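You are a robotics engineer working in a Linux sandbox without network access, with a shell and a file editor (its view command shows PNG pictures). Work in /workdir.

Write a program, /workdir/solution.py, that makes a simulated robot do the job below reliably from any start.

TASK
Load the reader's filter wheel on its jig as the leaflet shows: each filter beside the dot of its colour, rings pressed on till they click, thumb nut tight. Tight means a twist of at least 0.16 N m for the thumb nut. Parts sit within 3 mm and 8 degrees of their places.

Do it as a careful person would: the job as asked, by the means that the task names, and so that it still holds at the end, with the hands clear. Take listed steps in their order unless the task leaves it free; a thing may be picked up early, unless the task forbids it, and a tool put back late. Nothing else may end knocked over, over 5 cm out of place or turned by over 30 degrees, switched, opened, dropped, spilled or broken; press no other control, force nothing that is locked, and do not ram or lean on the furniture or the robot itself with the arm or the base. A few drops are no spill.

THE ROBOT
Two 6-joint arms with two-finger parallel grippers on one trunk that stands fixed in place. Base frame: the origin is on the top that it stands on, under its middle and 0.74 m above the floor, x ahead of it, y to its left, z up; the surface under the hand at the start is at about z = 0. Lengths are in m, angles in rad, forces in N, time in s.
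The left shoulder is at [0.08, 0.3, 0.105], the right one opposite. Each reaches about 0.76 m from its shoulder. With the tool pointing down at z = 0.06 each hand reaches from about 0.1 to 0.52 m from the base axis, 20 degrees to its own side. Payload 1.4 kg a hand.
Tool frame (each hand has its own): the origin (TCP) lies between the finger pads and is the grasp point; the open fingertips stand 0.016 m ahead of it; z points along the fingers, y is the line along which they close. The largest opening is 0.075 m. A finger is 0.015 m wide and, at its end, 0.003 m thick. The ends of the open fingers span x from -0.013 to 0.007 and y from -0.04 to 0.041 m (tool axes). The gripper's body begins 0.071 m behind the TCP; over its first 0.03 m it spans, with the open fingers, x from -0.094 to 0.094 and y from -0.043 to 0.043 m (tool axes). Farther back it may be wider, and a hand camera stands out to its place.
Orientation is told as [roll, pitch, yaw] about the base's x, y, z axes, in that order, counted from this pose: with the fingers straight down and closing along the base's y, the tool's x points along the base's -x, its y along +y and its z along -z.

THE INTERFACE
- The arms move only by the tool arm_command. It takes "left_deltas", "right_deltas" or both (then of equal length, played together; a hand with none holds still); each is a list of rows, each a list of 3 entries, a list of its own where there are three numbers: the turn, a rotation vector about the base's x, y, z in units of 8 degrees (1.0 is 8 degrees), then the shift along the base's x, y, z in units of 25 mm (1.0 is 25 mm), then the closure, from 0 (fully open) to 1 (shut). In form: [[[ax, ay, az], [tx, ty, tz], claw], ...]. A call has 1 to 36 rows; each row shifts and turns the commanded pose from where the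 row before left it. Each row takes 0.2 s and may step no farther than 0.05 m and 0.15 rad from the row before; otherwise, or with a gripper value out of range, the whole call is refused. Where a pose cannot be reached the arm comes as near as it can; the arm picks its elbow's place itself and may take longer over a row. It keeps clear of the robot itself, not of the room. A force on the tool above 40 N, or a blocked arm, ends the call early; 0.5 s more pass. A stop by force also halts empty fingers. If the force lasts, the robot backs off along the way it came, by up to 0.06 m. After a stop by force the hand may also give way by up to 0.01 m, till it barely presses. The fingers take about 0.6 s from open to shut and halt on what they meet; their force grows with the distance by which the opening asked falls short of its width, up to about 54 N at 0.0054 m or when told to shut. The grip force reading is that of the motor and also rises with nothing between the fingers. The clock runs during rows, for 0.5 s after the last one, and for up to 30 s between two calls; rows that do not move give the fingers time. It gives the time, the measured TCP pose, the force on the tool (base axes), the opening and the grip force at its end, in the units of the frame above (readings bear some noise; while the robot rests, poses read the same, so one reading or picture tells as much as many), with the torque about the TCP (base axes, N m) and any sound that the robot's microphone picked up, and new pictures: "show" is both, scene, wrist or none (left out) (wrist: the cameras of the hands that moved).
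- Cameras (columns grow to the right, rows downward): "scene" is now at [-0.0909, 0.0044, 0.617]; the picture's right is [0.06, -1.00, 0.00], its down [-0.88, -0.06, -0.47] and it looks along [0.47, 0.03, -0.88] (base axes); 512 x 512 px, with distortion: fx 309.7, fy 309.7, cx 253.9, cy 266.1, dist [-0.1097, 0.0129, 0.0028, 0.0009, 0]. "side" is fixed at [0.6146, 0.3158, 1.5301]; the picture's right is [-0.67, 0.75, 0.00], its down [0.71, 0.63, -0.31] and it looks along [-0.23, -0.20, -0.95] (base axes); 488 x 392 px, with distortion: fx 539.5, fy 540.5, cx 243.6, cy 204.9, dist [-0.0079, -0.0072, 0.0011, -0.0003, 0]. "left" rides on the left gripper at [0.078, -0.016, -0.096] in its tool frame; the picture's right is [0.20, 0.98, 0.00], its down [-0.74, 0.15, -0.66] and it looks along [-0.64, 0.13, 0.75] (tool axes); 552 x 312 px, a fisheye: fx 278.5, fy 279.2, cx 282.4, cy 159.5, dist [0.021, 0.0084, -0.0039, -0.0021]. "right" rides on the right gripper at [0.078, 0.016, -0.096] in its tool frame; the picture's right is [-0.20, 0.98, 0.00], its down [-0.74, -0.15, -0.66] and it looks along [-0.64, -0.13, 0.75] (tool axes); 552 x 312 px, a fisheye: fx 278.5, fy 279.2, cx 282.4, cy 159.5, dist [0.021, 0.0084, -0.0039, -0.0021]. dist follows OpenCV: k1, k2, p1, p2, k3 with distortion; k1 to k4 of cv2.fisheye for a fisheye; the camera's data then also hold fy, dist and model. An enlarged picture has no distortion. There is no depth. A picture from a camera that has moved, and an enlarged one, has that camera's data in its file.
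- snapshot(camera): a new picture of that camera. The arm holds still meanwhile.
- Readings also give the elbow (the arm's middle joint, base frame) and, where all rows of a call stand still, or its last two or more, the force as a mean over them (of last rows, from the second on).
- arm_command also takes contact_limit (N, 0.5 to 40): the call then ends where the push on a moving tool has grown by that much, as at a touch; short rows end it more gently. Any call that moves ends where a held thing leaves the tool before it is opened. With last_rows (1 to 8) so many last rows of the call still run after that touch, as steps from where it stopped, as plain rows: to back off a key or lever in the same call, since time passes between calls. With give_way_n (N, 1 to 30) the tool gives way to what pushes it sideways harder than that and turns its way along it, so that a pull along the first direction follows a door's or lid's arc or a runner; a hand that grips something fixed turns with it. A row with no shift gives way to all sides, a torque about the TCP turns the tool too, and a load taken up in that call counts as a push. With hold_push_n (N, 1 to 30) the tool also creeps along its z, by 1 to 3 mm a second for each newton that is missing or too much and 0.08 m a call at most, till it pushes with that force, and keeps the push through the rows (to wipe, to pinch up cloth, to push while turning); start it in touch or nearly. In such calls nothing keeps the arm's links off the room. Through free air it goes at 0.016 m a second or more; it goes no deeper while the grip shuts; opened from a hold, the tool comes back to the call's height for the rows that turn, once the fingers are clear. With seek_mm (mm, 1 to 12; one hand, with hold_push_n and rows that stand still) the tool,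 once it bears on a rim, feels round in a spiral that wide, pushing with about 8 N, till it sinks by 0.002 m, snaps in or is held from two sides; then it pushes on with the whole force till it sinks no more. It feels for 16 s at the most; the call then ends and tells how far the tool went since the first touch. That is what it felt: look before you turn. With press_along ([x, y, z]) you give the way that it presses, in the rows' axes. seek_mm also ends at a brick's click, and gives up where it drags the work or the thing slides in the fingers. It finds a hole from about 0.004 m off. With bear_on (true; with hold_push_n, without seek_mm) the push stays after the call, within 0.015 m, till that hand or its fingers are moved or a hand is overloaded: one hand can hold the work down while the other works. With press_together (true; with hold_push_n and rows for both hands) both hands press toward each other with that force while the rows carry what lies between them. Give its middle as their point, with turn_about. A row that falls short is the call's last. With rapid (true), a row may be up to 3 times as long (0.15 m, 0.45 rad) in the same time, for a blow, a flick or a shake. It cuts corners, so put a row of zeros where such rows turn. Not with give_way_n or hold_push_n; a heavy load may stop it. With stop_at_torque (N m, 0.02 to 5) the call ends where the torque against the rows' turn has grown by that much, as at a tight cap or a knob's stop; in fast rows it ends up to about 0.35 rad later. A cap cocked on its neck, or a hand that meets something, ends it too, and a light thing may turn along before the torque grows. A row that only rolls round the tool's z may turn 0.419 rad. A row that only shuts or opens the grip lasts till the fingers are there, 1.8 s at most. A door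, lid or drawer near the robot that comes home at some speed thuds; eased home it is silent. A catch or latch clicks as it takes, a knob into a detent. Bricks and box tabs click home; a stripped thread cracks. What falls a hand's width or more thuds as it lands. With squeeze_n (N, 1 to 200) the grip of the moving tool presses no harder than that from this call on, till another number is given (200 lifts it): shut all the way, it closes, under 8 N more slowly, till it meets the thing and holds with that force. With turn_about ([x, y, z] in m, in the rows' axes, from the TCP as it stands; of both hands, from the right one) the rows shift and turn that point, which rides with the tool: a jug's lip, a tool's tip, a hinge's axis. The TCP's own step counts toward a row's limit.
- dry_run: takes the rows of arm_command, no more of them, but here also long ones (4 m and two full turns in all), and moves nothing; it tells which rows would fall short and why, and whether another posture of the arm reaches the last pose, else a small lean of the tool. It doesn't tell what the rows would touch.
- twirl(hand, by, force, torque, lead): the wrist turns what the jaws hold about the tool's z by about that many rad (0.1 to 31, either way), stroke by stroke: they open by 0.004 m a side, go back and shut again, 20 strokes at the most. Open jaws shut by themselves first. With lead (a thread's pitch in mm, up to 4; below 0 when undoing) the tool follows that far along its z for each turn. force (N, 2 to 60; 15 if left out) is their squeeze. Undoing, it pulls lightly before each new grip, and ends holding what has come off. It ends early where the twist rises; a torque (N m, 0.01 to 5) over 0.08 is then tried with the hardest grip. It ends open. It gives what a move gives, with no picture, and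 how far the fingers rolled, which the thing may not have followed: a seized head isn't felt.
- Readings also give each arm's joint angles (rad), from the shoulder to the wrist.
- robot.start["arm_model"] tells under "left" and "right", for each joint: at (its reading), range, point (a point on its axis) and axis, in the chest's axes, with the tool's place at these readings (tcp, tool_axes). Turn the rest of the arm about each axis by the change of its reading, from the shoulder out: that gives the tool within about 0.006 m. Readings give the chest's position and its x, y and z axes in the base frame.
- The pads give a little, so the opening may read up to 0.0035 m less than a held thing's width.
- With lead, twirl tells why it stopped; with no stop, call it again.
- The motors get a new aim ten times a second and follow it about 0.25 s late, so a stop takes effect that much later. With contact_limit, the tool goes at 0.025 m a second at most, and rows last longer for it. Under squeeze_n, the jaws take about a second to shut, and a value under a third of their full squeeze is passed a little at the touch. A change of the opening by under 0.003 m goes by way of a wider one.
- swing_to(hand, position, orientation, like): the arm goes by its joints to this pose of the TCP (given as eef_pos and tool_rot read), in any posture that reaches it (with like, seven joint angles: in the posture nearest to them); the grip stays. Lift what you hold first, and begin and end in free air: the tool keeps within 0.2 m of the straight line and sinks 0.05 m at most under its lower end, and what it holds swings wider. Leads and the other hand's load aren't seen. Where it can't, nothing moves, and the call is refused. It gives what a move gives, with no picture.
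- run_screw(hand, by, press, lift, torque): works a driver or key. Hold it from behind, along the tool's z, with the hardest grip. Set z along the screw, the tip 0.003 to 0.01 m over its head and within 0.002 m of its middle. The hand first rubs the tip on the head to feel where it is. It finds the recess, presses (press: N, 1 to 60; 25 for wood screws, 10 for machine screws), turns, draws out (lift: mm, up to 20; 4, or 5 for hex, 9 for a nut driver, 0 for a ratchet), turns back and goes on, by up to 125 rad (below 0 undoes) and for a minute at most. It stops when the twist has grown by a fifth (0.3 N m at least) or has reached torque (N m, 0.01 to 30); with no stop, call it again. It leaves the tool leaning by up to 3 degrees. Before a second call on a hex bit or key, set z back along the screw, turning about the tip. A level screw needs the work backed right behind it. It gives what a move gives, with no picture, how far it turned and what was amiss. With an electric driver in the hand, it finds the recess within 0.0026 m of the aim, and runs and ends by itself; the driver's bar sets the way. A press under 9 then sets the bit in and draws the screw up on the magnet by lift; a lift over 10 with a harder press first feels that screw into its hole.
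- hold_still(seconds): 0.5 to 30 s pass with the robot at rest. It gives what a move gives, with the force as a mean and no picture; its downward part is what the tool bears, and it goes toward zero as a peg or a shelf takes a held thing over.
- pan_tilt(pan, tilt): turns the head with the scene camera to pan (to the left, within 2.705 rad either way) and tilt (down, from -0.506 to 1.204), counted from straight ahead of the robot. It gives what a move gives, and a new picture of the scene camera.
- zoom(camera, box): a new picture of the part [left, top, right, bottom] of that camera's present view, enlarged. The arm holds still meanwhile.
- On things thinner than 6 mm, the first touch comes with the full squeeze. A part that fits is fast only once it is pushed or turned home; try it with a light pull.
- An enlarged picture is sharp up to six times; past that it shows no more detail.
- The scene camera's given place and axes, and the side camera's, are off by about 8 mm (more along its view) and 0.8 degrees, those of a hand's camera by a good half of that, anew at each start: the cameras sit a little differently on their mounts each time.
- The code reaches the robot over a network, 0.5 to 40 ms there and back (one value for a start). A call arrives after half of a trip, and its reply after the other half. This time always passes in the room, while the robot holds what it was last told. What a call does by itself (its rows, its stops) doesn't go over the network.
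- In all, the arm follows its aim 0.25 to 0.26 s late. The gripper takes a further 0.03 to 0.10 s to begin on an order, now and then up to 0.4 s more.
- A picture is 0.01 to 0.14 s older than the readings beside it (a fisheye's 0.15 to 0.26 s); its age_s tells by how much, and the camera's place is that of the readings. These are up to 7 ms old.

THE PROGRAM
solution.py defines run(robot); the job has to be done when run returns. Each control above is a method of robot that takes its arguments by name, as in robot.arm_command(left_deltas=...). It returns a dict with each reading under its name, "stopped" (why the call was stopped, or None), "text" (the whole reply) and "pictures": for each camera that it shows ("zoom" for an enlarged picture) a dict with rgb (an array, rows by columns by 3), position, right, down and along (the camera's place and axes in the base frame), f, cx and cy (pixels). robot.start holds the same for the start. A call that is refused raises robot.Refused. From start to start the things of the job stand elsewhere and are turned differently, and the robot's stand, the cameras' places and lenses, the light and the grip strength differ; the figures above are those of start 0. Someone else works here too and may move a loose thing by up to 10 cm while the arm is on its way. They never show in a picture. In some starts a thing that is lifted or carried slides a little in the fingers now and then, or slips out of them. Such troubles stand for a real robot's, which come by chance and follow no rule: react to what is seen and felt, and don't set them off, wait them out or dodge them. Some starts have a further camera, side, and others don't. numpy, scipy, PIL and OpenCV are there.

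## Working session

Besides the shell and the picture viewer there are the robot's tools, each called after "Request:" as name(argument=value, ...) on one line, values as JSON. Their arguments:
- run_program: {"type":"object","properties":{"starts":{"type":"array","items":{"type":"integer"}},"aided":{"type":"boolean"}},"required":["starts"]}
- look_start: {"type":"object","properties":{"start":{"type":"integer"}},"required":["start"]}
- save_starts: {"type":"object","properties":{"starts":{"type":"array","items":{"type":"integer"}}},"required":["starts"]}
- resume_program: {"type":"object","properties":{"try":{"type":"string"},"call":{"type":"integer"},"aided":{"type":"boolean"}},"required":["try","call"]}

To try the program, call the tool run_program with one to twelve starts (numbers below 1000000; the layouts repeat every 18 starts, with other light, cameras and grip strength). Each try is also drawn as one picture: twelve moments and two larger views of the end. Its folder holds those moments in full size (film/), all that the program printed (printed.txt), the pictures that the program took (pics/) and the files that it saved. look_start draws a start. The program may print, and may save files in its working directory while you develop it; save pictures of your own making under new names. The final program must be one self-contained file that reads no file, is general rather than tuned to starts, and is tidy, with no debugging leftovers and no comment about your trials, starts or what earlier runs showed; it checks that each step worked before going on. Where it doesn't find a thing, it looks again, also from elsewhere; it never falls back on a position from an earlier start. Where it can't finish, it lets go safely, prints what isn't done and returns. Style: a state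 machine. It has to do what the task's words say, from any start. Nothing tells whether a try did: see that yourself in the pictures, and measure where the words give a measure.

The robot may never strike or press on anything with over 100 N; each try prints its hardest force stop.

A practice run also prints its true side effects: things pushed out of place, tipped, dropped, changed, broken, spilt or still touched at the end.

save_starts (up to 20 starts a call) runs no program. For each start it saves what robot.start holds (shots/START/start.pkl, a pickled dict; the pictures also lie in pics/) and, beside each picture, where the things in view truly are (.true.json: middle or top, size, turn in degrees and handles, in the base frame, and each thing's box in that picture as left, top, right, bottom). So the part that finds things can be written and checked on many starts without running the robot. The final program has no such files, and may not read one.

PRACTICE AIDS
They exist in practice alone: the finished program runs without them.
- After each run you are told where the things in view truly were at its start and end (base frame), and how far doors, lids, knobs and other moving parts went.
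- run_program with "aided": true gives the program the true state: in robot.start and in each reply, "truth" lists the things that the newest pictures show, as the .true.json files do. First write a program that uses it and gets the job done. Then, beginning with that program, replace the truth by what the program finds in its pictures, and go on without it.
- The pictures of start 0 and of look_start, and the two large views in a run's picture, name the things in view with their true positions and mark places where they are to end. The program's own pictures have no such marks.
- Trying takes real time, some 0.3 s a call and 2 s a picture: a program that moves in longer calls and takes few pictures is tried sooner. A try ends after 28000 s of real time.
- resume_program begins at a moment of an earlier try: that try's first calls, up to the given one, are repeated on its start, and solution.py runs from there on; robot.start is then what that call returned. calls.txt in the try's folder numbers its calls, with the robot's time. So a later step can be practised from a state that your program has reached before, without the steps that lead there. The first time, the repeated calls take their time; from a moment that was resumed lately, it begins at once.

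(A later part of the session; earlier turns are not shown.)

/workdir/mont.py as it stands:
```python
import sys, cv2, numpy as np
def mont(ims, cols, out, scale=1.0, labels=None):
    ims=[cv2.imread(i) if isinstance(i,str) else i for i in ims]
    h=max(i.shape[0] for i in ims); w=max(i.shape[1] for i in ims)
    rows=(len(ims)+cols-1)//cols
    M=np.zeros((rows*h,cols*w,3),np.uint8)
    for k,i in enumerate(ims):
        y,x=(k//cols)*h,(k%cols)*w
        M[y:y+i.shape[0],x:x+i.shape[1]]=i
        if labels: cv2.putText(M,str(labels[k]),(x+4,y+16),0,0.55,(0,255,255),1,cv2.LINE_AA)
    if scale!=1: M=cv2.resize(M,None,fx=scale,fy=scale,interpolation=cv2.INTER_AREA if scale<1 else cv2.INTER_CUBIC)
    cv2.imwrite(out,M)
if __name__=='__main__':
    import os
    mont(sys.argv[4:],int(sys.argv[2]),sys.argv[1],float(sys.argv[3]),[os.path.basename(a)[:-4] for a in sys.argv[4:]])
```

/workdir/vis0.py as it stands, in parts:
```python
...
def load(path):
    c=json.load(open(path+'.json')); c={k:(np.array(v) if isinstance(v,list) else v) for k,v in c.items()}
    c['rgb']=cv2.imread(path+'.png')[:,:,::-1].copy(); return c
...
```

View /workdir/tmp/a.png

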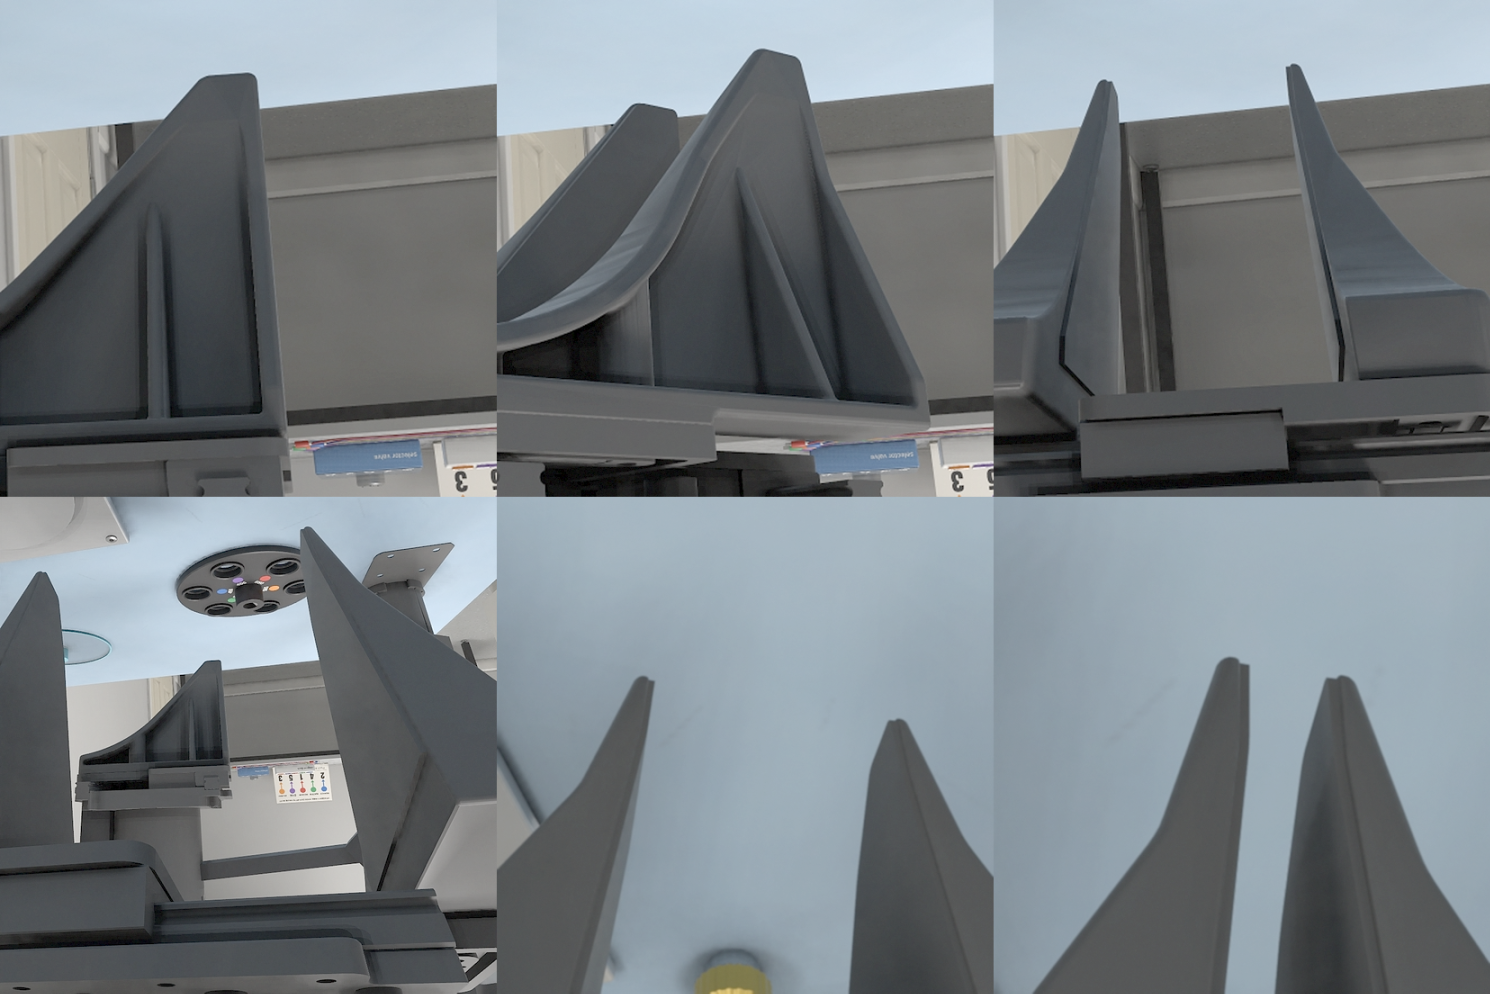

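```bash
cd /workdir && ls && cat src/a_geom.py && cat dev.py && cat kin.py && cat solution.py
```

```text
__pycache__
dev.py
g1.py
g2.py
g3.py
g4.py
g5.py
g6.py
g7.py
kin.py
mont.py
pics
runs
shots
solution.py
src
start0
t1.py
t2.py
tmp
vis0.py
import cv2
import numpy as np
from scipy.spatial.transform import Rotation

MM = 1e-3
DEG = np.pi / 180
UP = np.array([0.0, 0.0, 1.0])
TOOL_DOWN = np.diag([-1.0, 1.0, -1.0])


# ---------------------------------------------------------------- poses (4 x 4 matrices)

def rot(vector):
    return cv2.Rodrigues(np.asarray(vector, float).reshape(3, 1))[0]


def rotvec(matrix):
    return Rotation.from_matrix(matrix[:3, :3]).as_rotvec()


def pose(position=(0, 0, 0), rotation=None):
    out = np.eye(4)
    out[:3, 3] = position
    if rotation is not None:
        out[:3, :3] = rotation
    return out


def upright(position, yaw=0.0):
    return pose(position, rot(UP * yaw))


def inv(frame):
    return pose(-frame[:3, :3].T @ frame[:3, 3], frame[:3, :3].T)


def apply(frame, points):
    return np.asarray(points, float) @ frame[:3, :3].T + frame[:3, 3]


def nudged(frame, step):
    """The frame turned by step[:3] about its own origin and shifted by step[3:]."""
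    return pose(frame[:3, 3] + step[3:], rot(step[:3]) @ frame[:3, :3])


def difference(frame, origin):
    """The step that nudges origin onto frame."""
    return np.r_[rotvec(frame[:3, :3] @ origin[:3, :3].T), frame[:3, 3] - origin[:3, 3]]


def yaw_of(frame):
    return np.arctan2(frame[1, 0], frame[0, 0])


def lean_of(frame):
    return np.arccos(np.clip(frame[2, 2], -1, 1))


def wrap(angle):
    return (angle + np.pi) % (2 * np.pi) - np.pi


def heading(angle):
    return np.array([np.cos(angle), np.sin(angle), 0.0])


def norm(vector):
    return float(np.linalg.norm(vector))


def tool_rotation(yaw, tilt):
    """Fingers down and closing level, then leaning by tilt so that they point along yaw."""
    return rot(UP * yaw) @ rot([0, -tilt, 0]) @ TOOL_DOWN
import numpy as np, pickle
from kin import *
class Log:
    def __init__(s,robot):
        s.r=robot; s.log=[('start',{},robot.start)]; s.start=robot.start; s.Refused=robot.Refused
    def __getattr__(s,n):
        f=getattr(s.r,n)
        def g(**k):
            r=f(**k); s.log.append((n,k,r)); return r
        return g
    def save(s,name='log.pkl'):
        pickle.dump(s.log,open(name,'wb'))
class Arm:
    def __init__(s,robot,side):
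        s.r=robot; s.side=side; s.last=robot.start
        s.p,s.R=s.pose(); s.g=0.
    def pose(s):
        return np.array(s.last[s.side+'_eef_pos']), rpy(s.last[s.side+'_tool_rot'])
    def rows(s,p,R,n=None,g=None):
        dp=np.array(p)-s.p; w=lg(R@s.R.T)
        if g is not None: s.g=g
        if n is None: n=int(max(1,np.ceil(np.linalg.norm(dp)/0.025),np.ceil(np.linalg.norm(w)/0.12)))
        s.p=np.array(p,float); s.R=R
        return [[(w/n/np.radians(8)).tolist(),(dp/n/0.025).tolist(),s.g] for _ in range(n)]
    def send(s,rows,**k):
        k.setdefault('show','none')
        s.last=s.r.arm_command(**{s.side+'_deltas':rows},**k); return s.last
    def go(s,p,R=None,n=None,g=None,**k):
        r=s.send(s.rows(p,s.R if R is None else R,n,g),**k)
        pp,RR=s.pose()
        short=[v for k,v in r.items() if 'out of reach' in k]
        if short: print('SHORT',short)
        if short or r['stopped']: s.p,s.R=pp,RR
        print(s.side,'t',r['time_s'],'cmd',np.round(s.p,4),'err mm',np.round((pp-s.p)*1e3,1),'deg',np.round(np.degrees(lg(RR@s.R.T)),2),'F',r[s.side+'_wrist_force'],r['stopped'])
        r['cmd']=(s.p.copy(),s.R.copy())
        return r
def toolR(yaw,tilt): return rv([0,0,yaw])@rv([0,-np.radians(tilt),0])@R0
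def radial(side,p): return np.arctan2(p[1]-(0.3 if side=='left' else -0.3),p[0]-0.06)
def axes(c): return np.array([c['right'],c['down'],c['along']],float)
def proj(c,X):
    P=(np.atleast_2d(X)-c['position'])@axes(c).T
    d=c.get('dist'); fy=c.get('fy',c['f'])
    if d is not None and c.get('model')=='fisheye':
        r=np.hypot(P[:,0],P[:,1])+1e-12; th=np.arctan2(r,P[:,2]); t2=th*th
        k=th*(1+t2*(d[0]+t2*(d[1]+t2*(d[2]+t2*d[3]))))/r
        x,y=P[:,0]*k,P[:,1]*k
    else:
        x,y=P[:,0]/P[:,2],P[:,1]/P[:,2]
        if d is not None:
            r2=x*x+y*y; k=1+r2*(d[0]+r2*(d[1]+r2*d[4]))
            x,y=x*k+2*d[2]*x*y+d[3]*(r2+2*x*x), y*k+d[2]*(r2+2*y*y)+2*d[3]*x*y
    return np.c_[c['f']*x+c['cx'],fy*y+c['cy']]
def zoom_at(robot,cam,X,size,pic=None):
    if pic is None: pic=robot.snapshot(camera=cam)['pictures'][cam]
    u,v=proj(pic,X)[0]; h=pic['f']*size/2/np.linalg.norm(np.array(X)-pic['position'])
    H,W=pic['rgb'].shape[:2]
    b=[int(max(0,u-h)),int(max(0,v-h)),int(min(W,u+h)),int(min(H,v+h))]
    r=robot.zoom(camera=cam,box=b); z=r['pictures']['zoom']
    print('zoom',cam,b,r['text'],z['rgb'].shape,z['f'],z['cx'],z['cy'],np.round(z['along'],3),np.round(pic['along'],3))
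    return z

def nomcam(side,p,R):
    sg=1 if side=='left' else -1
    A=np.array([[0.2*sg,0.98,0],[-0.74,0.15*sg,-0.66],[-0.64,0.13*sg,0.75]])
    U,_,V=np.linalg.svd(A); A=U@V@R.T
    return dict(position=p+R@[0.078,-0.016*sg,-0.096],right=A[0],down=A[1],along=A[2],f=278.5,fy=279.2,cx=282.4,cy=159.5,dist=[0.021,0.0084,-0.0039,-0.0021],model='fisheye',rgb=np.zeros((312,552,3)))
def hzoom(a,X,size):
    return zoom_at(a.r,a.side,X,size,nomcam(a.side,*a.pose()))
import numpy as np, pickle
from scipy.spatial.transform import Rotation as Rot
R0 = np.diag([-1.,1.,-1.])
def rv(v): return Rot.from_rotvec(v).as_matrix()
def lg(R): return Rot.from_matrix(R).as_rotvec()
def rpy(r): return Rot.from_euler('xyz', r).as_matrix() @ R0
class Kin:
    def __init__(s, m, chest):
        idx=[0,1,3,4,5,6]
        s.idx=idx
        s.at=np.array(m['at'])[idx]; s.lo,s.hi=np.array(m['range'])[idx].T
        s.pt=np.array(m['point'])[idx]+chest; s.ax=np.array(m['axis'])[idx]; s.ax/=np.linalg.norm(s.ax,axis=1)[:,None]
        s.tcp=np.array(m['tcp'])+chest
        s.R=Rot.from_matrix(np.array(m['tool_axes']).T).as_matrix()
    def fk(s,q,jac=False):
        R=np.eye(3); t=np.zeros(3); A=[];P=[]
        for i in range(6):
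            A.append(R@s.ax[i]); P.append(R@s.pt[i]+t)
            Ri=rv(s.ax[i]*(q[i]-s.at[i]))
            t=t+R@(s.pt[i]-Ri@s.pt[i]); R=R@Ri
        p=R@s.tcp+t; Rt=R@s.R
        if not jac: return p,Rt
        A=np.array(A);P=np.array(P)
        return p,Rt,np.vstack([np.cross(A,p-P).T,A.T])
    def ik(s,p,R,q0=None):
        q=s.at.copy() if q0 is None else np.array(q0)
        for _ in range(60):
            pp,RR,J=s.fk(q,True)
            e=np.r_[p-pp,lg(R@RR.T)]
            if np.abs(e).max()<1e-7: break
            W=np.diag([1,1,1,.2,.2,.2])
            Jw=W@J
            d=np.linalg.solve(Jw.T@Jw+1e-6*np.eye(6),Jw.T@W@e)
            q=np.clip(q+d*min(1,0.4/np.abs(d).max()),s.lo,s.hi)
        return q,np.linalg.norm(e[:3])+0.2*np.linalg.norm(e[3:])
import sys, os
sys.path.insert(0,'/workdir')
from dev import *
def run(robot):
    robot=Log(robot)
    L=Arm(robot,'left'); Rr=Arm(robot,'right')
    L.go([0.3,0.2,0.12],toolR(-0.4,0)); Rr.go([0.3,-0.2,0.12],toolR(0.4,0))
    for a in (L,Rr):
        for g in (0,0.5,0.9):
            a.go(a.p,g=g,n=5); hzoom(a,a.p+[0,0,-0.005],0.1-0.06*g)
    if robot.start['pictures']['scene']['f']<310 and robot.start['pictures']['scene']['f']>309:
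        for yaw in (0,-45,-90):
            L.go([0.25,0.13,0.12],toolR(np.radians(yaw),0),g=0.5 if yaw else 1)
            Rr.go([0.25,-0.08,0.15],toolR(np.pi/2,25),g=0)
            robot.hold_still(seconds=0.5)
            hzoom(Rr,L.p+[0,0,0.02],0.1); hzoom(Rr,L.p+[0,0,0.08],0.3)
    robot.save()
```

```bash
cd /workdir && cat t1.py && cat t2.py && cat vis0.py && cat shots/0/*.true.json | head -c 3000; ls shots/0 shots/0/pics
```

```text
exec(open('src/a_geom.py').read())
import vis0, pickle, kin
from vis0 import circ, seg, hidden, search, prep, proj, coarse, onplane, moved, build, show, axes
exec('\n'.join(l for l in open('g5.py').read().split('par=dict')[0].split('\n')[5:]))
exec('\n'.join(l for l in open('g6.py').read().split('par=dict')[0].split('\n')[5:]))
wp=pickle.load(open('tmp/wheelpar.pkl','rb')); jp=pickle.load(open('tmp/jigpar.pkl','rb'))
def fit(c,model,T0,ranges=(16,12,8,5,3,2,2)):
    img=prep(c); T=T0.copy(); A=axes(c)
    for L in ranges:
        _,P,Tg,vis=build(*model,T[:3,:3],T[:3,3],c,True)
        uv=proj(c,P); t=proj(c,P+1e-5*Tg)-uv; t/=np.linalg.norm(t,axis=1)[:,None]; n=np.c_[-t[:,1],t[:,0]]
        d,g,ok=search(img,uv,n,L); ok&=vis
        Q=(P-c['position'])@A.T
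        G=np.c_[n*c['f']/Q[:,2:],-(n*Q[:,:2]).sum(1)*c['f']/Q[:,2]**2]@A
        J=np.c_[np.cross(P-T[:3,3],G),G][ok]; d=d[ok]; w0=np.minimum(g[ok]/10,1); x=np.zeros(6)
        for s in (L/2,L/4,L/5,L/5,L/5):
            w=w0/(1+((d-J@x)/max(s,.3))**2)**2
            x=np.linalg.solve(J.T@(J*w[:,None])+np.diag([1e2]*3+[1e3]*3),J.T@(w*d))
        T=nudged(T,x)
    return T,(w0*(np.abs(d-J@x)<.7)).sum()/vis.sum()
out={}
for run in ('runs/005_start0','runs/005_start18'):
    L=pickle.load(open(run+'/log.pkl','rb')); rows=[]; k=0
    for i,(n,kw,r) in enumerate(L):
        if n!='zoom': continue
        c=r['pictures']['zoom']; side=kw['camera']; rd=L[i-1][2]
        name='wheel' if k<12 else 'jig' if (k<25 or 31<=k<40) else None; k+=1
        if not name: continue
        model=wheelm(wp) if name=='wheel' else jigm(jp)
        T0=upright([.215,.226,.0014],-160*DEG) if name=='wheel' else upright([.3884,.0196,0],np.pi)
        best=None
        for r0 in ([0,0,0],[3,0,0],[-3,0,0],[0,3,0],[0,-3,0],[0,0,3],[0,0,-3])+(() if not rows else (rows[-1]['d'][:3]/DEG,)):
            T=nudged(T0,np.r_[np.array(r0)*DEG,0,0,0])
            d=coarse(*build(*model,T[:3,:3],T[:3,3],c,True),rng=120)
            T[:3,3]=onplane(c,proj(c,T[:3,3])+d,T[2,3])[0]
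            T,q=fit(c,model,T)
            if best is None or q>best[1]: best=T,q
        T,q=best; d=difference(T,T0)
        C=pose(c['position'],axes(c).T)
        rows.append(dict(side=side,name=name,d=d,q=np.array(rd[side+'_joint angles'])[[0,1,3,4,5,6]],tool=pose(rd[side+'_eef_pos'],kin.rpy(rd[side+'_tool_rot'])),cam=C,obs=inv(C)@T,T0=T0,qual=q,F=rd[side+'_wrist_force'],M=rd[side+'_ft_torque']))
        print(k-1,side,name,round(q,2),(d[:3]/DEG).round(2),(d[3:]*1e3).round(1),rows[-1]['q'])
    out[run]=(L[0][2]['arm_model'],rows)
pickle.dump(out,open('tmp/obs.pkl','wb'))
exec(open('src/a_geom.py').read())
import pickle, kin
np.set_printoptions(suppress=True,linewidth=200,precision=2)
out=pickle.load(open('tmp/obs.pkl','rb'))
for run,(am,rows) in out.items():
  for side in ('left','right'):
    K=kin.Kin(am[side],np.array([0,0,.105])); R=[r for r in rows if r['side']==side and r['qual']>.4]
    fkerr=np.array([K.fk(r['q'])[0]-r['tool'][:3,3] for r in R]); print(run,side,'fk err',np.abs(fkerr).max(0)*1e3)
    def design(r):
        p,Rt,J=K.fk(r['q'],True); X=r['T0'][:3,3]; cols=[]
        tw=lambda w,pt:np.r_[w,np.cross(w,X-pt)]
        JX=[np.r_[J[3:,i],J[:3,i]+np.cross(J[3:,i],X-p)] for i in range(6)]
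        cols+=JX
        C=r['cam']; cols+=[tw(C[:3,i],C[:3,3]) for i in range(3)]+[np.r_[0,0,0,Rt[:,i]] for i in range(3)]
        # sag: gravity moments of a mass at the wrist / hand
        hand=p+Rt@[-.044,0,-.13]
        for i in (1,2,3,4):
            cols.append(JX[i]*(-(J[:3,i]+np.cross(J[3:,i],hand-p))[2])/0.3)
        cols+=[np.r_[0,0,0,e] for e in np.eye(3)]+[tw(e,np.array([.06,.3 if side=='left' else -.3,0])) for e in np.eye(3)[:2]]
        cols+=[np.r_[0,0,0,e]*(r['name']=='wheel') for e in np.eye(3)]+[np.r_[0,0,1,0,0,0]*(r['name']=='wheel')]
        return -np.array(cols).T
    for label,sg in (('off+cam',[.03]*6+[.01]*3+[.004]*3+[1e-6]*4+[1e-6]*5+[.001]*3+[.01]),('+sag',[.03]*6+[.01]*3+[.004]*3+[.02]*4+[1e-6]*5+[.001]*3+[.01]),('+base',[.03]*6+[.01]*3+[.004]*3+[.02]*4+[.003]*3+[.005]*2+[.001]*3+[.01])):
        W=np.tile([1/.002]*3+[1/.0005]*3,len(R)); A=np.vstack([design(r) for r in R]); y=np.concatenate([r['d'] for r in R])
        x=np.linalg.solve((A*W[:,None]**2).T@A+np.diag(1/np.array(sg)**2),A.T@(y*W**2))
        e=(y-A@x).reshape(-1,6)
        print(' ',label,'res deg',e[:,:3].std(0)/DEG,'mm',e[:,3:].std(0)*1e3,'| dq',x[:6]/DEG,'cam',x[6:9]/DEG,x[9:12]*1e3,'sag',x[12:16]/DEG,'base',x[16:19]*1e3,x[19:21]/DEG,'wh',x[21:24]*1e3)
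    if side=='left': print(np.c_[e[:,:3]/DEG,e[:,3:]*1e3])
import numpy as np, cv2, pickle
from dev import *
from scipy.optimize import least_squares
from scipy.ndimage import map_coordinates
def circ(c,r,n=60,a0=0,a1=2*np.pi):
    a=a0+(np.arange(n)+.5)/n*(a1-a0)
    return np.array(c)+r*np.c_[np.cos(a),np.sin(a),0*a], np.c_[-np.sin(a),np.cos(a),0*a]
def seg(a,b,n=8):
    a=np.array(a,float);b=np.array(b,float); t=(np.arange(n)+.5)/n*.8+.1
    return a+t[:,None]*(b-a), np.tile((b-a)/np.linalg.norm(b-a),(n,1))
def search(img,uv,nr,L):
    s=np.arange(-L-1,L+1.01,0.5)
    X=(uv[:,None,:]+s[None,:,None]*nr[:,None,:]).astype(np.float32)
    tg=np.c_[-nr[:,1],nr[:,0]].astype(np.float32)
    pr=sum(cv2.remap(img,X[...,0]+k*tg[:,None,0],X[...,1]+k*tg[:,None,1],cv2.INTER_CUBIC,borderMode=cv2.BORDER_REPLICATE) for k in (-1.5,0,1.5))/3
    g=np.linalg.norm(pr[:,2:]-pr[:,:-2],axis=2); s=s[1:-1]
    pk=(g[:,1:-1]>=g[:,2:])&(g[:,1:-1]>g[:,:-2])
    sc=g[:,1:-1]*pk*np.exp(-.5*(s[1:-1]/L)**2)
    k=sc.argmax(1)+1; i=np.arange(len(uv))
    a,b,c=g[i,k-1],g[i,k],g[i,k+1]
    d=s[k]+0.5*0.5*(a-c)/np.minimum(a-2*b+c,-1e-9)
    H,W=img.shape[:2]
    ok=(sc.max(1)>2)&(uv[:,0]>3)&(uv[:,1]>3)&(uv[:,0]<W-4)&(uv[:,1]<H-4)
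    return d,b,ok
def prep(c): return cv2.GaussianBlur(c['rgb'].astype(np.float32),(0,0),0.8)
def draw(c,uv,col=(0,255,0),s=2,im=None):
    if im is None: im=cv2.resize(c['rgb'][:,:,::-1],None,fx=s,fy=s,interpolation=cv2.INTER_CUBIC)
    for u,v in uv:
        if abs(u)<5000 and abs(v)<5000: cv2.circle(im,(int(round(((u+.5)*s-.5)*16)),int(round(((v+.5)*s-.5)*16))),16,col,-1,cv2.LINE_AA,4)
    return im
def ray(c,uv):
    uv=np.atleast_2d(np.array(uv,float))
    d=np.c_[(uv[:,0]-c['cx'])/c['f'],(uv[:,1]-c['cy'])/c['f'],np.ones(len(uv))]@axes(c)
    return d/np.linalg.norm(d,axis=1)[:,None]
def onplane(c,uv,z):
    d=ray(c,uv); return c['position']+d*((z-c['position'][2])/d[:,2])[:,None]
def pics(run):
    L=pickle.load(open(run+'/log.pkl','rb'))
    return L
import json
def load(path):
    c=json.load(open(path+'.json')); c={k:(np.array(v) if isinstance(v,list) else v) for k,v in c.items()}
    c['rgb']=cv2.imread(path+'.png')[:,:,::-1].copy(); return c
def hidden(P,C,solids,eps=2e-4):
    D=C-P; out=np.zeros(len(P),bool)
    for x,y,ri,ro,z0,z1 in solids:
        ta=(z0+eps-P[:,2])/D[:,2]; tb=(z1-eps-P[:,2])/D[:,2]
        lo=np.maximum(np.minimum(ta,tb),0); hi=np.minimum(np.maximum(ta,tb),1)
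        Q=P[:,:2]-[x,y]; d=D[:,:2]
        tm=np.clip(-(Q*d).sum(1)/(d*d).sum(1),lo,hi)
        f=lambda t:np.linalg.norm(Q+t[:,None]*d,axis=1)
        out|=(hi>lo)&(f(tm)<ro-eps)&(np.maximum(f(lo),f(hi))>(ri+eps if ri>0 else -1))
    return out
def moved(c,x,pivot=None):
    """camera turned by x[:3] about pivot and shifted x[3:]"""
    R=rv(x[:3]); d=dict(c); pv=c['position'] if pivot is None else pivot
    for k in ('right','down','along'): d[k]=R@c[k]
    d['position']=pv+R@(c['position']-pv)+x[3:]
    return d
def bundle(par,free,scene,ranges=(8,5,3,2,2),priors=None,verbose=True):
    """scene(par)-> list of (cam,P,T,vis)"""
    keys=list(free); sz=[np.size(par[k]) for k in keys]
    def un(x):
        p=dict(par); i=0
        for k,n in zip(keys,sz):
            p[k]=x[i:i+n]*1e-3 if n>1 else x[i]*1e-3; i+=n
        return p
    x=np.concatenate([np.atleast_1d(par[k]) for k in keys]).astype(float)*1e3
    cache={}
    for L in ranges:
        S=scene(un(x),True); M=[]
        for c,P,T,vis in S:
            if id(c['rgb']) not in cache: cache[id(c['rgb'])]=prep(c)
            uv=proj(c,P); t=proj(c,P+1e-5*T)-uv; t/=np.linalg.norm(t,axis=1)[:,None]; n=np.c_[-t[:,1],t[:,0]]
            d,g,ok=search(cache[id(c['rgb'])],uv,n,L); ok&=vis
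            M.append((ok,(uv+d[:,None]*n)[ok],n[ok],np.sqrt(np.minimum(g[ok]/10,1))))
        def res(x):
            p=un(x)
            r=[((proj(c,P[m[0]])-m[1])*m[2]).sum(1)*m[3] for (c,P,T,_),m in zip(scene(p,False),M)]
            if priors: r.append(priors(p))
            return np.concatenate(r)
        s=least_squares(res,x,loss='cauchy',f_scale=max(0.3,L/5),diff_step=None,max_nfev=15); x=s.x
        if verbose: print(L,len(s.fun),'med',np.round(np.median(np.abs(s.fun)),3))
    return un(x)
def build(circles,segs,solids,R,t,c,dovis):
    PT=[circ(*a) for a in circles]+[seg(*a) for a in segs]
    P=np.vstack([a[0] for a in PT]); T=np.vstack([a[1] for a in PT])
    vis=~hidden(P,R.T@(c['position']-t),solids) if dovis else None
    return c,P@R.T+t,T@R.T,vis
def show(S,out,cols=3,s=2,scale=1):
    from mont import mont
    ims={}
    for c,P,T,vis in S:
        ims[id(c['rgb'])]=draw(c,proj(c,P[vis]),s=s,im=ims.get(id(c['rgb'])))
    mont(list(ims.values()),cols,out,scale)
def coarse(c,P,T,vis,rng=90,ds=4):
    im=cv2.resize(c['rgb'].astype(np.float32),None,fx=1/ds,fy=1/ds,interpolation=cv2.INTER_AREA); im=cv2.GaussianBlur(im,(0,0),0.8)
    gx=cv2.Sobel(im,-1,1,0); gy=cv2.Sobel(im,-1,0,1)
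    xx,yy,xy=(gx*gx).sum(2),(gy*gy).sum(2),(gx*gy).sum(2); m=xx+yy+60**2
    A,B=(xx-yy)/m,2*xy/m
    uv=proj(c,P[vis]); t=proj(c,P[vis]+1e-5*T[vis])-uv; an=2*np.arctan2(t[:,0],-t[:,1])
    r=rng//ds; A=np.pad(A,2*r+200); B=np.pad(B,2*r+200); S=np.zeros((2*r+1,2*r+1))
    for (u,v),a in zip((uv/ds).astype(int),an):
        if -200<u<330 and -200<v<330:
            sl=np.s_[v+r+200:v+3*r+201,u+r+200:u+3*r+201]; S+=A[sl]*np.cos(a)+B[sl]*np.sin(a)
    j,i=np.unravel_index(S.argmax(),S.shape)
    return np.array([i-r,j-r])*ds
shots/0:
pics
start.pkl

shots/0/pics:
000_left.json
000_left.png
000_left.true.json
000_right.json
000_right.png
000_right.true.json
000_scene.json
000_scene.png
000_scene.true.json
000_side.json
000_side.png
000_side.true.jsoncat: 'shots/0/*.true.json': No such file or directory
```

View /workdir/start0/pics/000_scene.png

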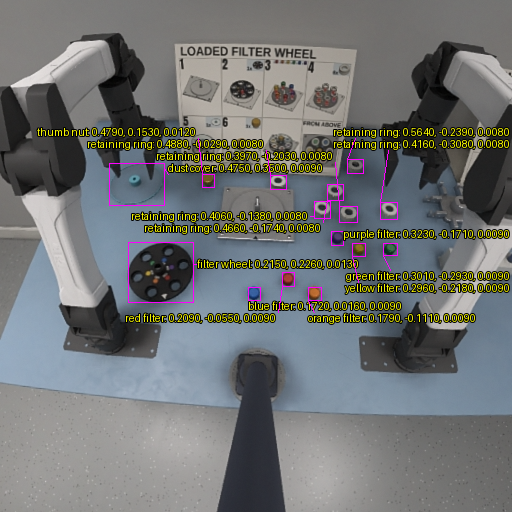

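```bash
cd /workdir && ls runs/002_start0 runs/002_start0/pics runs/005_start0/pics | head -90; cat g5.py | head -30; cat g6.py | head -30; cat shots/0/pics/000_scene.true.json | head -c 1500
```

```text
runs/002_start0:
calls.txt
film
film.png
pics
printed.txt
solution.py

runs/002_start0/pics:
000_left.json
000_left.png
000_right.json
000_right.png
000_scene.json
000_scene.png
000_side.json
000_side.png
001_zoom.json
001_zoom.png
002_zoom.json
002_zoom.png
003_zoom.json
003_zoom.png
004_zoom.json
004_zoom.png
005_zoom.json
005_zoom.png
006_zoom.json
006_zoom.png
007_zoom.json
007_zoom.png
008_zoom.json
008_zoom.png
009_zoom.json
009_zoom.png

runs/005_start0/pics:
000_left.json
000_left.png
000_right.json
000_right.png
000_scene.json
000_scene.png
000_side.json
000_side.png
003_zoom.json
003_zoom.png
007_zoom.json
007_zoom.png
010_zoom.json
010_zoom.png
014_zoom.json
014_zoom.png
017_zoom.json
017_zoom.png
021_zoom.json
021_zoom.png
024_zoom.json
024_zoom.png
028_zoom.json
028_zoom.png
031_zoom.json
031_zoom.png
035_zoom.json
035_zoom.png
038_zoom.json
038_zoom.png
042_zoom.json
042_zoom.png
046_zoom.json
046_zoom.png
050_zoom.json
050_zoom.png
053_zoom.json
053_zoom.png
057_zoom.json
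057_zoom.png
060_zoom.json
060_zoom.png
064_zoom.json
064_zoom.png
067_zoom.json
067_zoom.png
071_zoom.json
071_zoom.png
074_zoom.json
074_zoom.png
078_zoom.json
078_zoom.png
081_zoom.json
from vis0 import *
cam=np.array([-0.00981944,-0.0058534,-0.00439813,0.00442583,0.00220454,-0.00572121])
a=moved(load('runs/004_start0/pics/001_zoom'),cam); b=moved(load('runs/004_start0/pics/002_zoom'),cam)
L=pics('runs/005_start0'); Z=[r['pictures']['zoom'] for n,k,r in L if n=='zoom']
Z4=[load('runs/004_start0/pics/'+n+'_zoom') for n in ('008','011','010')]
def wheelm(p):
    C=[((0,0,p['t']),p['R'],90),((0,0,0),p['R'],90),((0,0,p['H']),p['hR'],32),((0,0,p['H']),p['hr'],20)]; So=[(0,0,0,p['hR'],0,p['H'])]
    for k in range(6):
        u=np.array([np.cos(np.radians(30+60*k)),np.sin(np.radians(30+60*k))]); d=u*p['D']; q=u*p['Q']
        C+=[((*d,p['t']),p['dr'],14),((*q,p['ch']),p['cR'],24),((*q,p['ch']),p['cr'],24),((*q,p['lz']),p['lr'],20),((*q,0),p['lr'],20)]
        So+=[(*q,p['cr'],p['cR']+.004,0,p['t']),(*q,p['cr'],p['cR'],0,p['ch']),(*q,p['lr'],p['cR'],0,p['lz'])]
    So.append((0,0,.069,p['R'],0,p['t']))
    A,B,Cc=(p['ta'],0,p['t']),(p['tb'],p['tw'],p['t']),(p['tb'],-p['tw'],p['t'])
    return C,[(A,B,6),(B,Cc,6),(Cc,A,6)],So
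par=dict(t=.008,R=.073,H=.026,hR=.013,hr=.007,D=.0265,Q=.052,dr=.0045,ch=.011,cR=.0155,cr=.013,lz=.003,lr=.01,ta=.0705,tb=.059,tw=.0055,w=np.array([.215,.226]),yaw=np.radians(-160.))
X=np.array([.215,.226,0]); views=[Z[i] for i in (0,1,3,7,10,11)]+Z4
def f(p,dv):
    R=rv([0,0,p['yaw']]); return [build(*wheelm(p),R,np.r_[p['w'],0],a,dv)]+[build(*wheelm(p),rv([0,0,np.radians(-160)]),X,moved(c,p[f'v{i}'],X),dv) for i,c in enumerate(views)]
for i,c in enumerate(views):
    S=build(*wheelm(par),rv([0,0,par['yaw']]),X,c,True); d=coarse(*S,rng=140)
    e=onplane(c,proj(c,X+[0,0,.01])+d,.01)[0]-X; par[f'v{i}']=np.r_[0,0,0,-e[:2],0]
vs=[f'v{i}' for i in range(len(views))]
par=bundle(par,vs+['w','yaw'],f,(14,10,7,5))
G=['t','R','H','hR','hr','D','Q','dr','ch','cR','cr','lz','lr','ta','tb','tw']
par=bundle(par,vs+G+['w','yaw'],f,(6,4,3,2,2))
print({k:np.round(par[k]*1e3,2).tolist() for k in G+['w','yaw']})
for v in vs: print(np.degrees(par[v][:3]).round(2),(par[v][3:]*1e3).round(1))
S=f(par,True); show([S[i] for i in (0,2,8,9)],'tmp/a.png',2,2,0.7)
pickle.dump(par,open('tmp/wheelpar.pkl','wb'))
from vis0 import *
cam=np.array([-0.00981944,-0.0058534,-0.00439813,0.00442583,0.00220454,-0.00572121])
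b=moved(load('runs/004_start0/pics/002_zoom'),cam)
L=pics('runs/005_start0'); Z=[r['pictures']['zoom'] for n,k,r in L if n=='zoom']
Z4=[load('runs/004_start0/pics/'+n+'_zoom') for n in ('016','019')]
def jigm(p):
    C=[((0,0,p['dz']),p['dR'],90),((0,0,p['pz']),p['dR'],90),((0,0,p['sz']),p['sr'],16)]; So=[(0,0,0,p['dR'],0,p['dz']),(0,0,0,.004,0,p['sz']-.001),(0,0,0,.007,0,.036)]
    for sx in (-1,1):
        for sy in (-1,1): C+=[((sx*p['sx'],sy*p['sy'],p['pz']),p['scr'],12),((sx*p['sx'],sy*p['sy'],p['hz']),p['hxr'],8)]
    K=[(p['px'],p['py'],p['pz']),(p['px'],-p['py'],p['pz']),(-p['px'],-p['py'],p['pz']),(-p['px'],p['py'],p['pz'])]
    A,B,Cc=(p['ta'],0,p['pz']),(p['tb'],p['tw'],p['pz']),(p['tb'],-p['tw'],p['pz'])
    return C,[(A,B,6),(Cc,A,6)]+[(K[i],K[i-1],20) for i in range(4)],So
par=dict(dz=.012,dR=.064,pz=.008,sz=.0625,sr=.003,sx=.069,sy=.079,scr=.0045,hz=.0105,hxr=.0017,px=.08,py=.09,ta=.07,tb=.0798,tw=.0057,w=np.array([.3884,.0196]),yaw=np.radians(180.4))
X=np.array([.3884,.0196,0]); views=[Z[i] for i in (12,14,17,21,31,36)]
def f(p,dv):
    R=rv([0,0,p['yaw']]); return [build(*jigm(p),R,np.r_[p['w'],0],b,dv)]+[build(*jigm(p),rv([0,0,np.pi]),X,moved(c,p[f'v{i}'],X),dv) for i,c in enumerate(views)]
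for i,c in enumerate(views):
    best=None
    r0=np.radians([2.5,2.,-3]) if i<4 else np.radians([0,-1.5,0])
    c2=moved(c,np.r_[r0,0,0,0],X)
    S=build(*jigm(par),rv([0,0,par['yaw']]),X,c2,True); d=coarse(*S,rng=100)
    e=onplane(c2,proj(c2,X+[0,0,.01])+d,.01)[0]-X; par[f'v{i}']=np.r_[r0,-e[:2],0]
vs=[f'v{i}' for i in range(len(views))]
par=bundle(par,vs+['w','yaw'],f,(16,12,8,5))
G=['dz','dR','sz','sr','sx','sy','scr','hz','hxr','px','py','ta','tw']
par=bundle(par,vs+G+['w','yaw'],f,(5,3,2,2))
print({k:np.round(par[k]*1e3,2).tolist() for k in G+['w','yaw']})
for v in vs: print(np.degrees(par[v][:3]).round(2),(par[v][3:]*1e3).round(1))
S=f(par,True); show([S[i] for i in (0,1,3,5)],'tmp/a.png',2,2,0.7)
pickle.dump(par,open('tmp/jigpar.pkl','wb'))
{"time_s": 0.0, "things": [{"name": "filter wheel", "centre": [0.215, 0.226, 0.013], "size": [0.142, 0.146, 0.026], "yaw": -70.0, "tilt": 0, "foot_top_z": [0.0, 0.026], "box": [128, 242, 193, 302]}, {"name": "purple filter", "centre": [0.323, -0.171, 0.009], "size": [0.025, 0.024, 0.017], "yaw": -94.0, "tilt": 0, "foot_top_z": [0.0, 0.017], "box": [331, 231, 343, 245]}, {"name": "blue filter", "centre": [0.172, 0.016, 0.009], "size": [0.025, 0.024, 0.017], "yaw": -176.0, "tilt": 0, "foot_top_z": [0.0, 0.017], "box": [248, 287, 260, 300]}, {"name": "green filter", "centre": [0.301, -0.293, 0.009], "size": [0.025, 0.024, 0.017], "yaw": -134.0, "tilt": 0, "foot_top_z": [0.0, 0.017], "box": [383, 243, 397, 255]}, {"name": "yellow filter", "centre": [0.296, -0.218, 0.009], "size": [0.025, 0.024, 0.017], "yaw": -156.0, "tilt": 0, "foot_top_z": [0.0, 0.017], "box": [352, 243, 365, 256]}, {"name": "orange filter", "centre": [0.179, -0.111, 0.009], "size": [0.025, 0.024, 0.017], "yaw": -31.0, "tilt": 0, "foot_top_z": [0.0, 0.017], "box":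 [308, 287, 321, 300]}, {"name": "red filter", "centre": [0.209, -0.055, 0.009], "size": [0.025, 0.024, 0.017], "yaw": -135.0, "tilt": 0, "foot_top_z": [0.0, 0.017], "box": [282, 272, 294, 286]}, {"name": "dust cover", "centre": [0.475, 0.35, 0.009], "size": [0.142, 0.142, 0.017], "yaw": 66.0, "tilt": 0, "foot_top_z": [0.0, 0.017], "box": [109, 163, 164, 205]}, {"name": "retaining ring", "centre": [0.406, -0.138, 0.008], "size": [0.039, 0.039, 0.015], 
```

```bash
cd /workdir && python3 mont.py tmp/a.png 2 1.0 runs/002_start0/pics/00{1,2,3,4}_zoom.png
```

```text
(no output)
```

View /workdir/tmp/a.png

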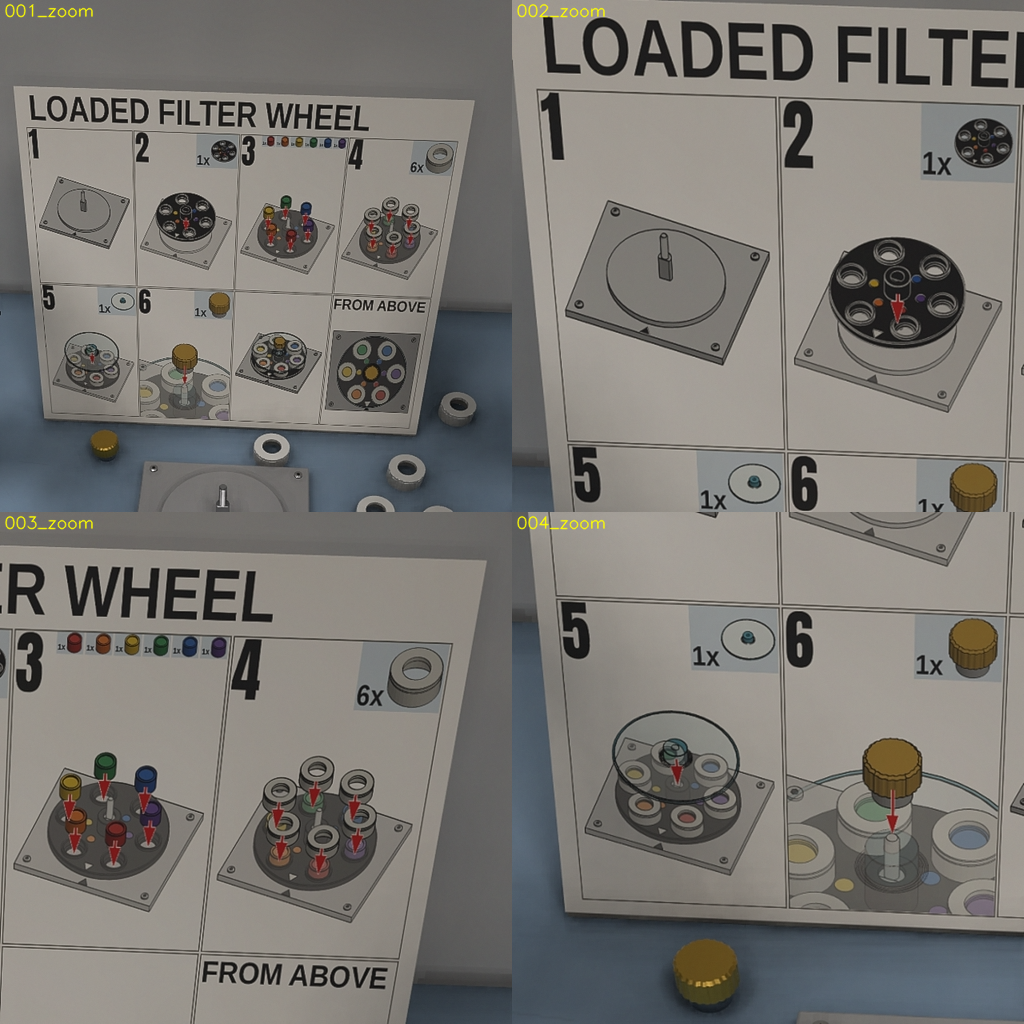

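```bash
cd /workdir && cat > v1.py <<'E'
import pickle,sys,numpy as np
from mont import mont
L=pickle.load(open('runs/005_start0/log.pkl','rb')); Z=[r['pictures']['zoom']['rgb'][:,:,::-1].copy() for n,k,r in L if n=='zoom']
L=pickle.load(open('runs/006_start0/log.pkl','rb')); Y=[r['pictures']['zoom']['rgb'][:,:,::-1].copy() for n,k,r in L if n=='zoom']
mont([Z[i] for i in (0,12,25,28,40,44)]+Y[:3],3,'tmp/a.png',0.75)
E
python3 v1.py; cat mont.py
```

```text
import sys, cv2, numpy as np
def mont(ims, cols, out, scale=1.0, labels=None):
    ims=[cv2.imread(i) if isinstance(i,str) else i for i in ims]
    h=max(i.shape[0] for i in ims); w=max(i.shape[1] for i in ims)
    rows=(len(ims)+cols-1)//cols
    M=np.zeros((rows*h,cols*w,3),np.uint8)
    for k,i in enumerate(ims):
        y,x=(k//cols)*h,(k%cols)*w
        M[y:y+i.shape[0],x:x+i.shape[1]]=i
        if labels: cv2.putText(M,str(labels[k]),(x+4,y+16),0,0.55,(0,255,255),1,cv2.LINE_AA)
    if scale!=1: M=cv2.resize(M,None,fx=scale,fy=scale,interpolation=cv2.INTER_AREA if scale<1 else cv2.INTER_CUBIC)
    cv2.imwrite(out,M)
if __name__=='__main__':
    import os
    mont(sys.argv[4:],int(sys.argv[2]),sys.argv[1],float(sys.argv[3]),[os.path.basename(a)[:-4] for a in sys.argv[4:]])
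```

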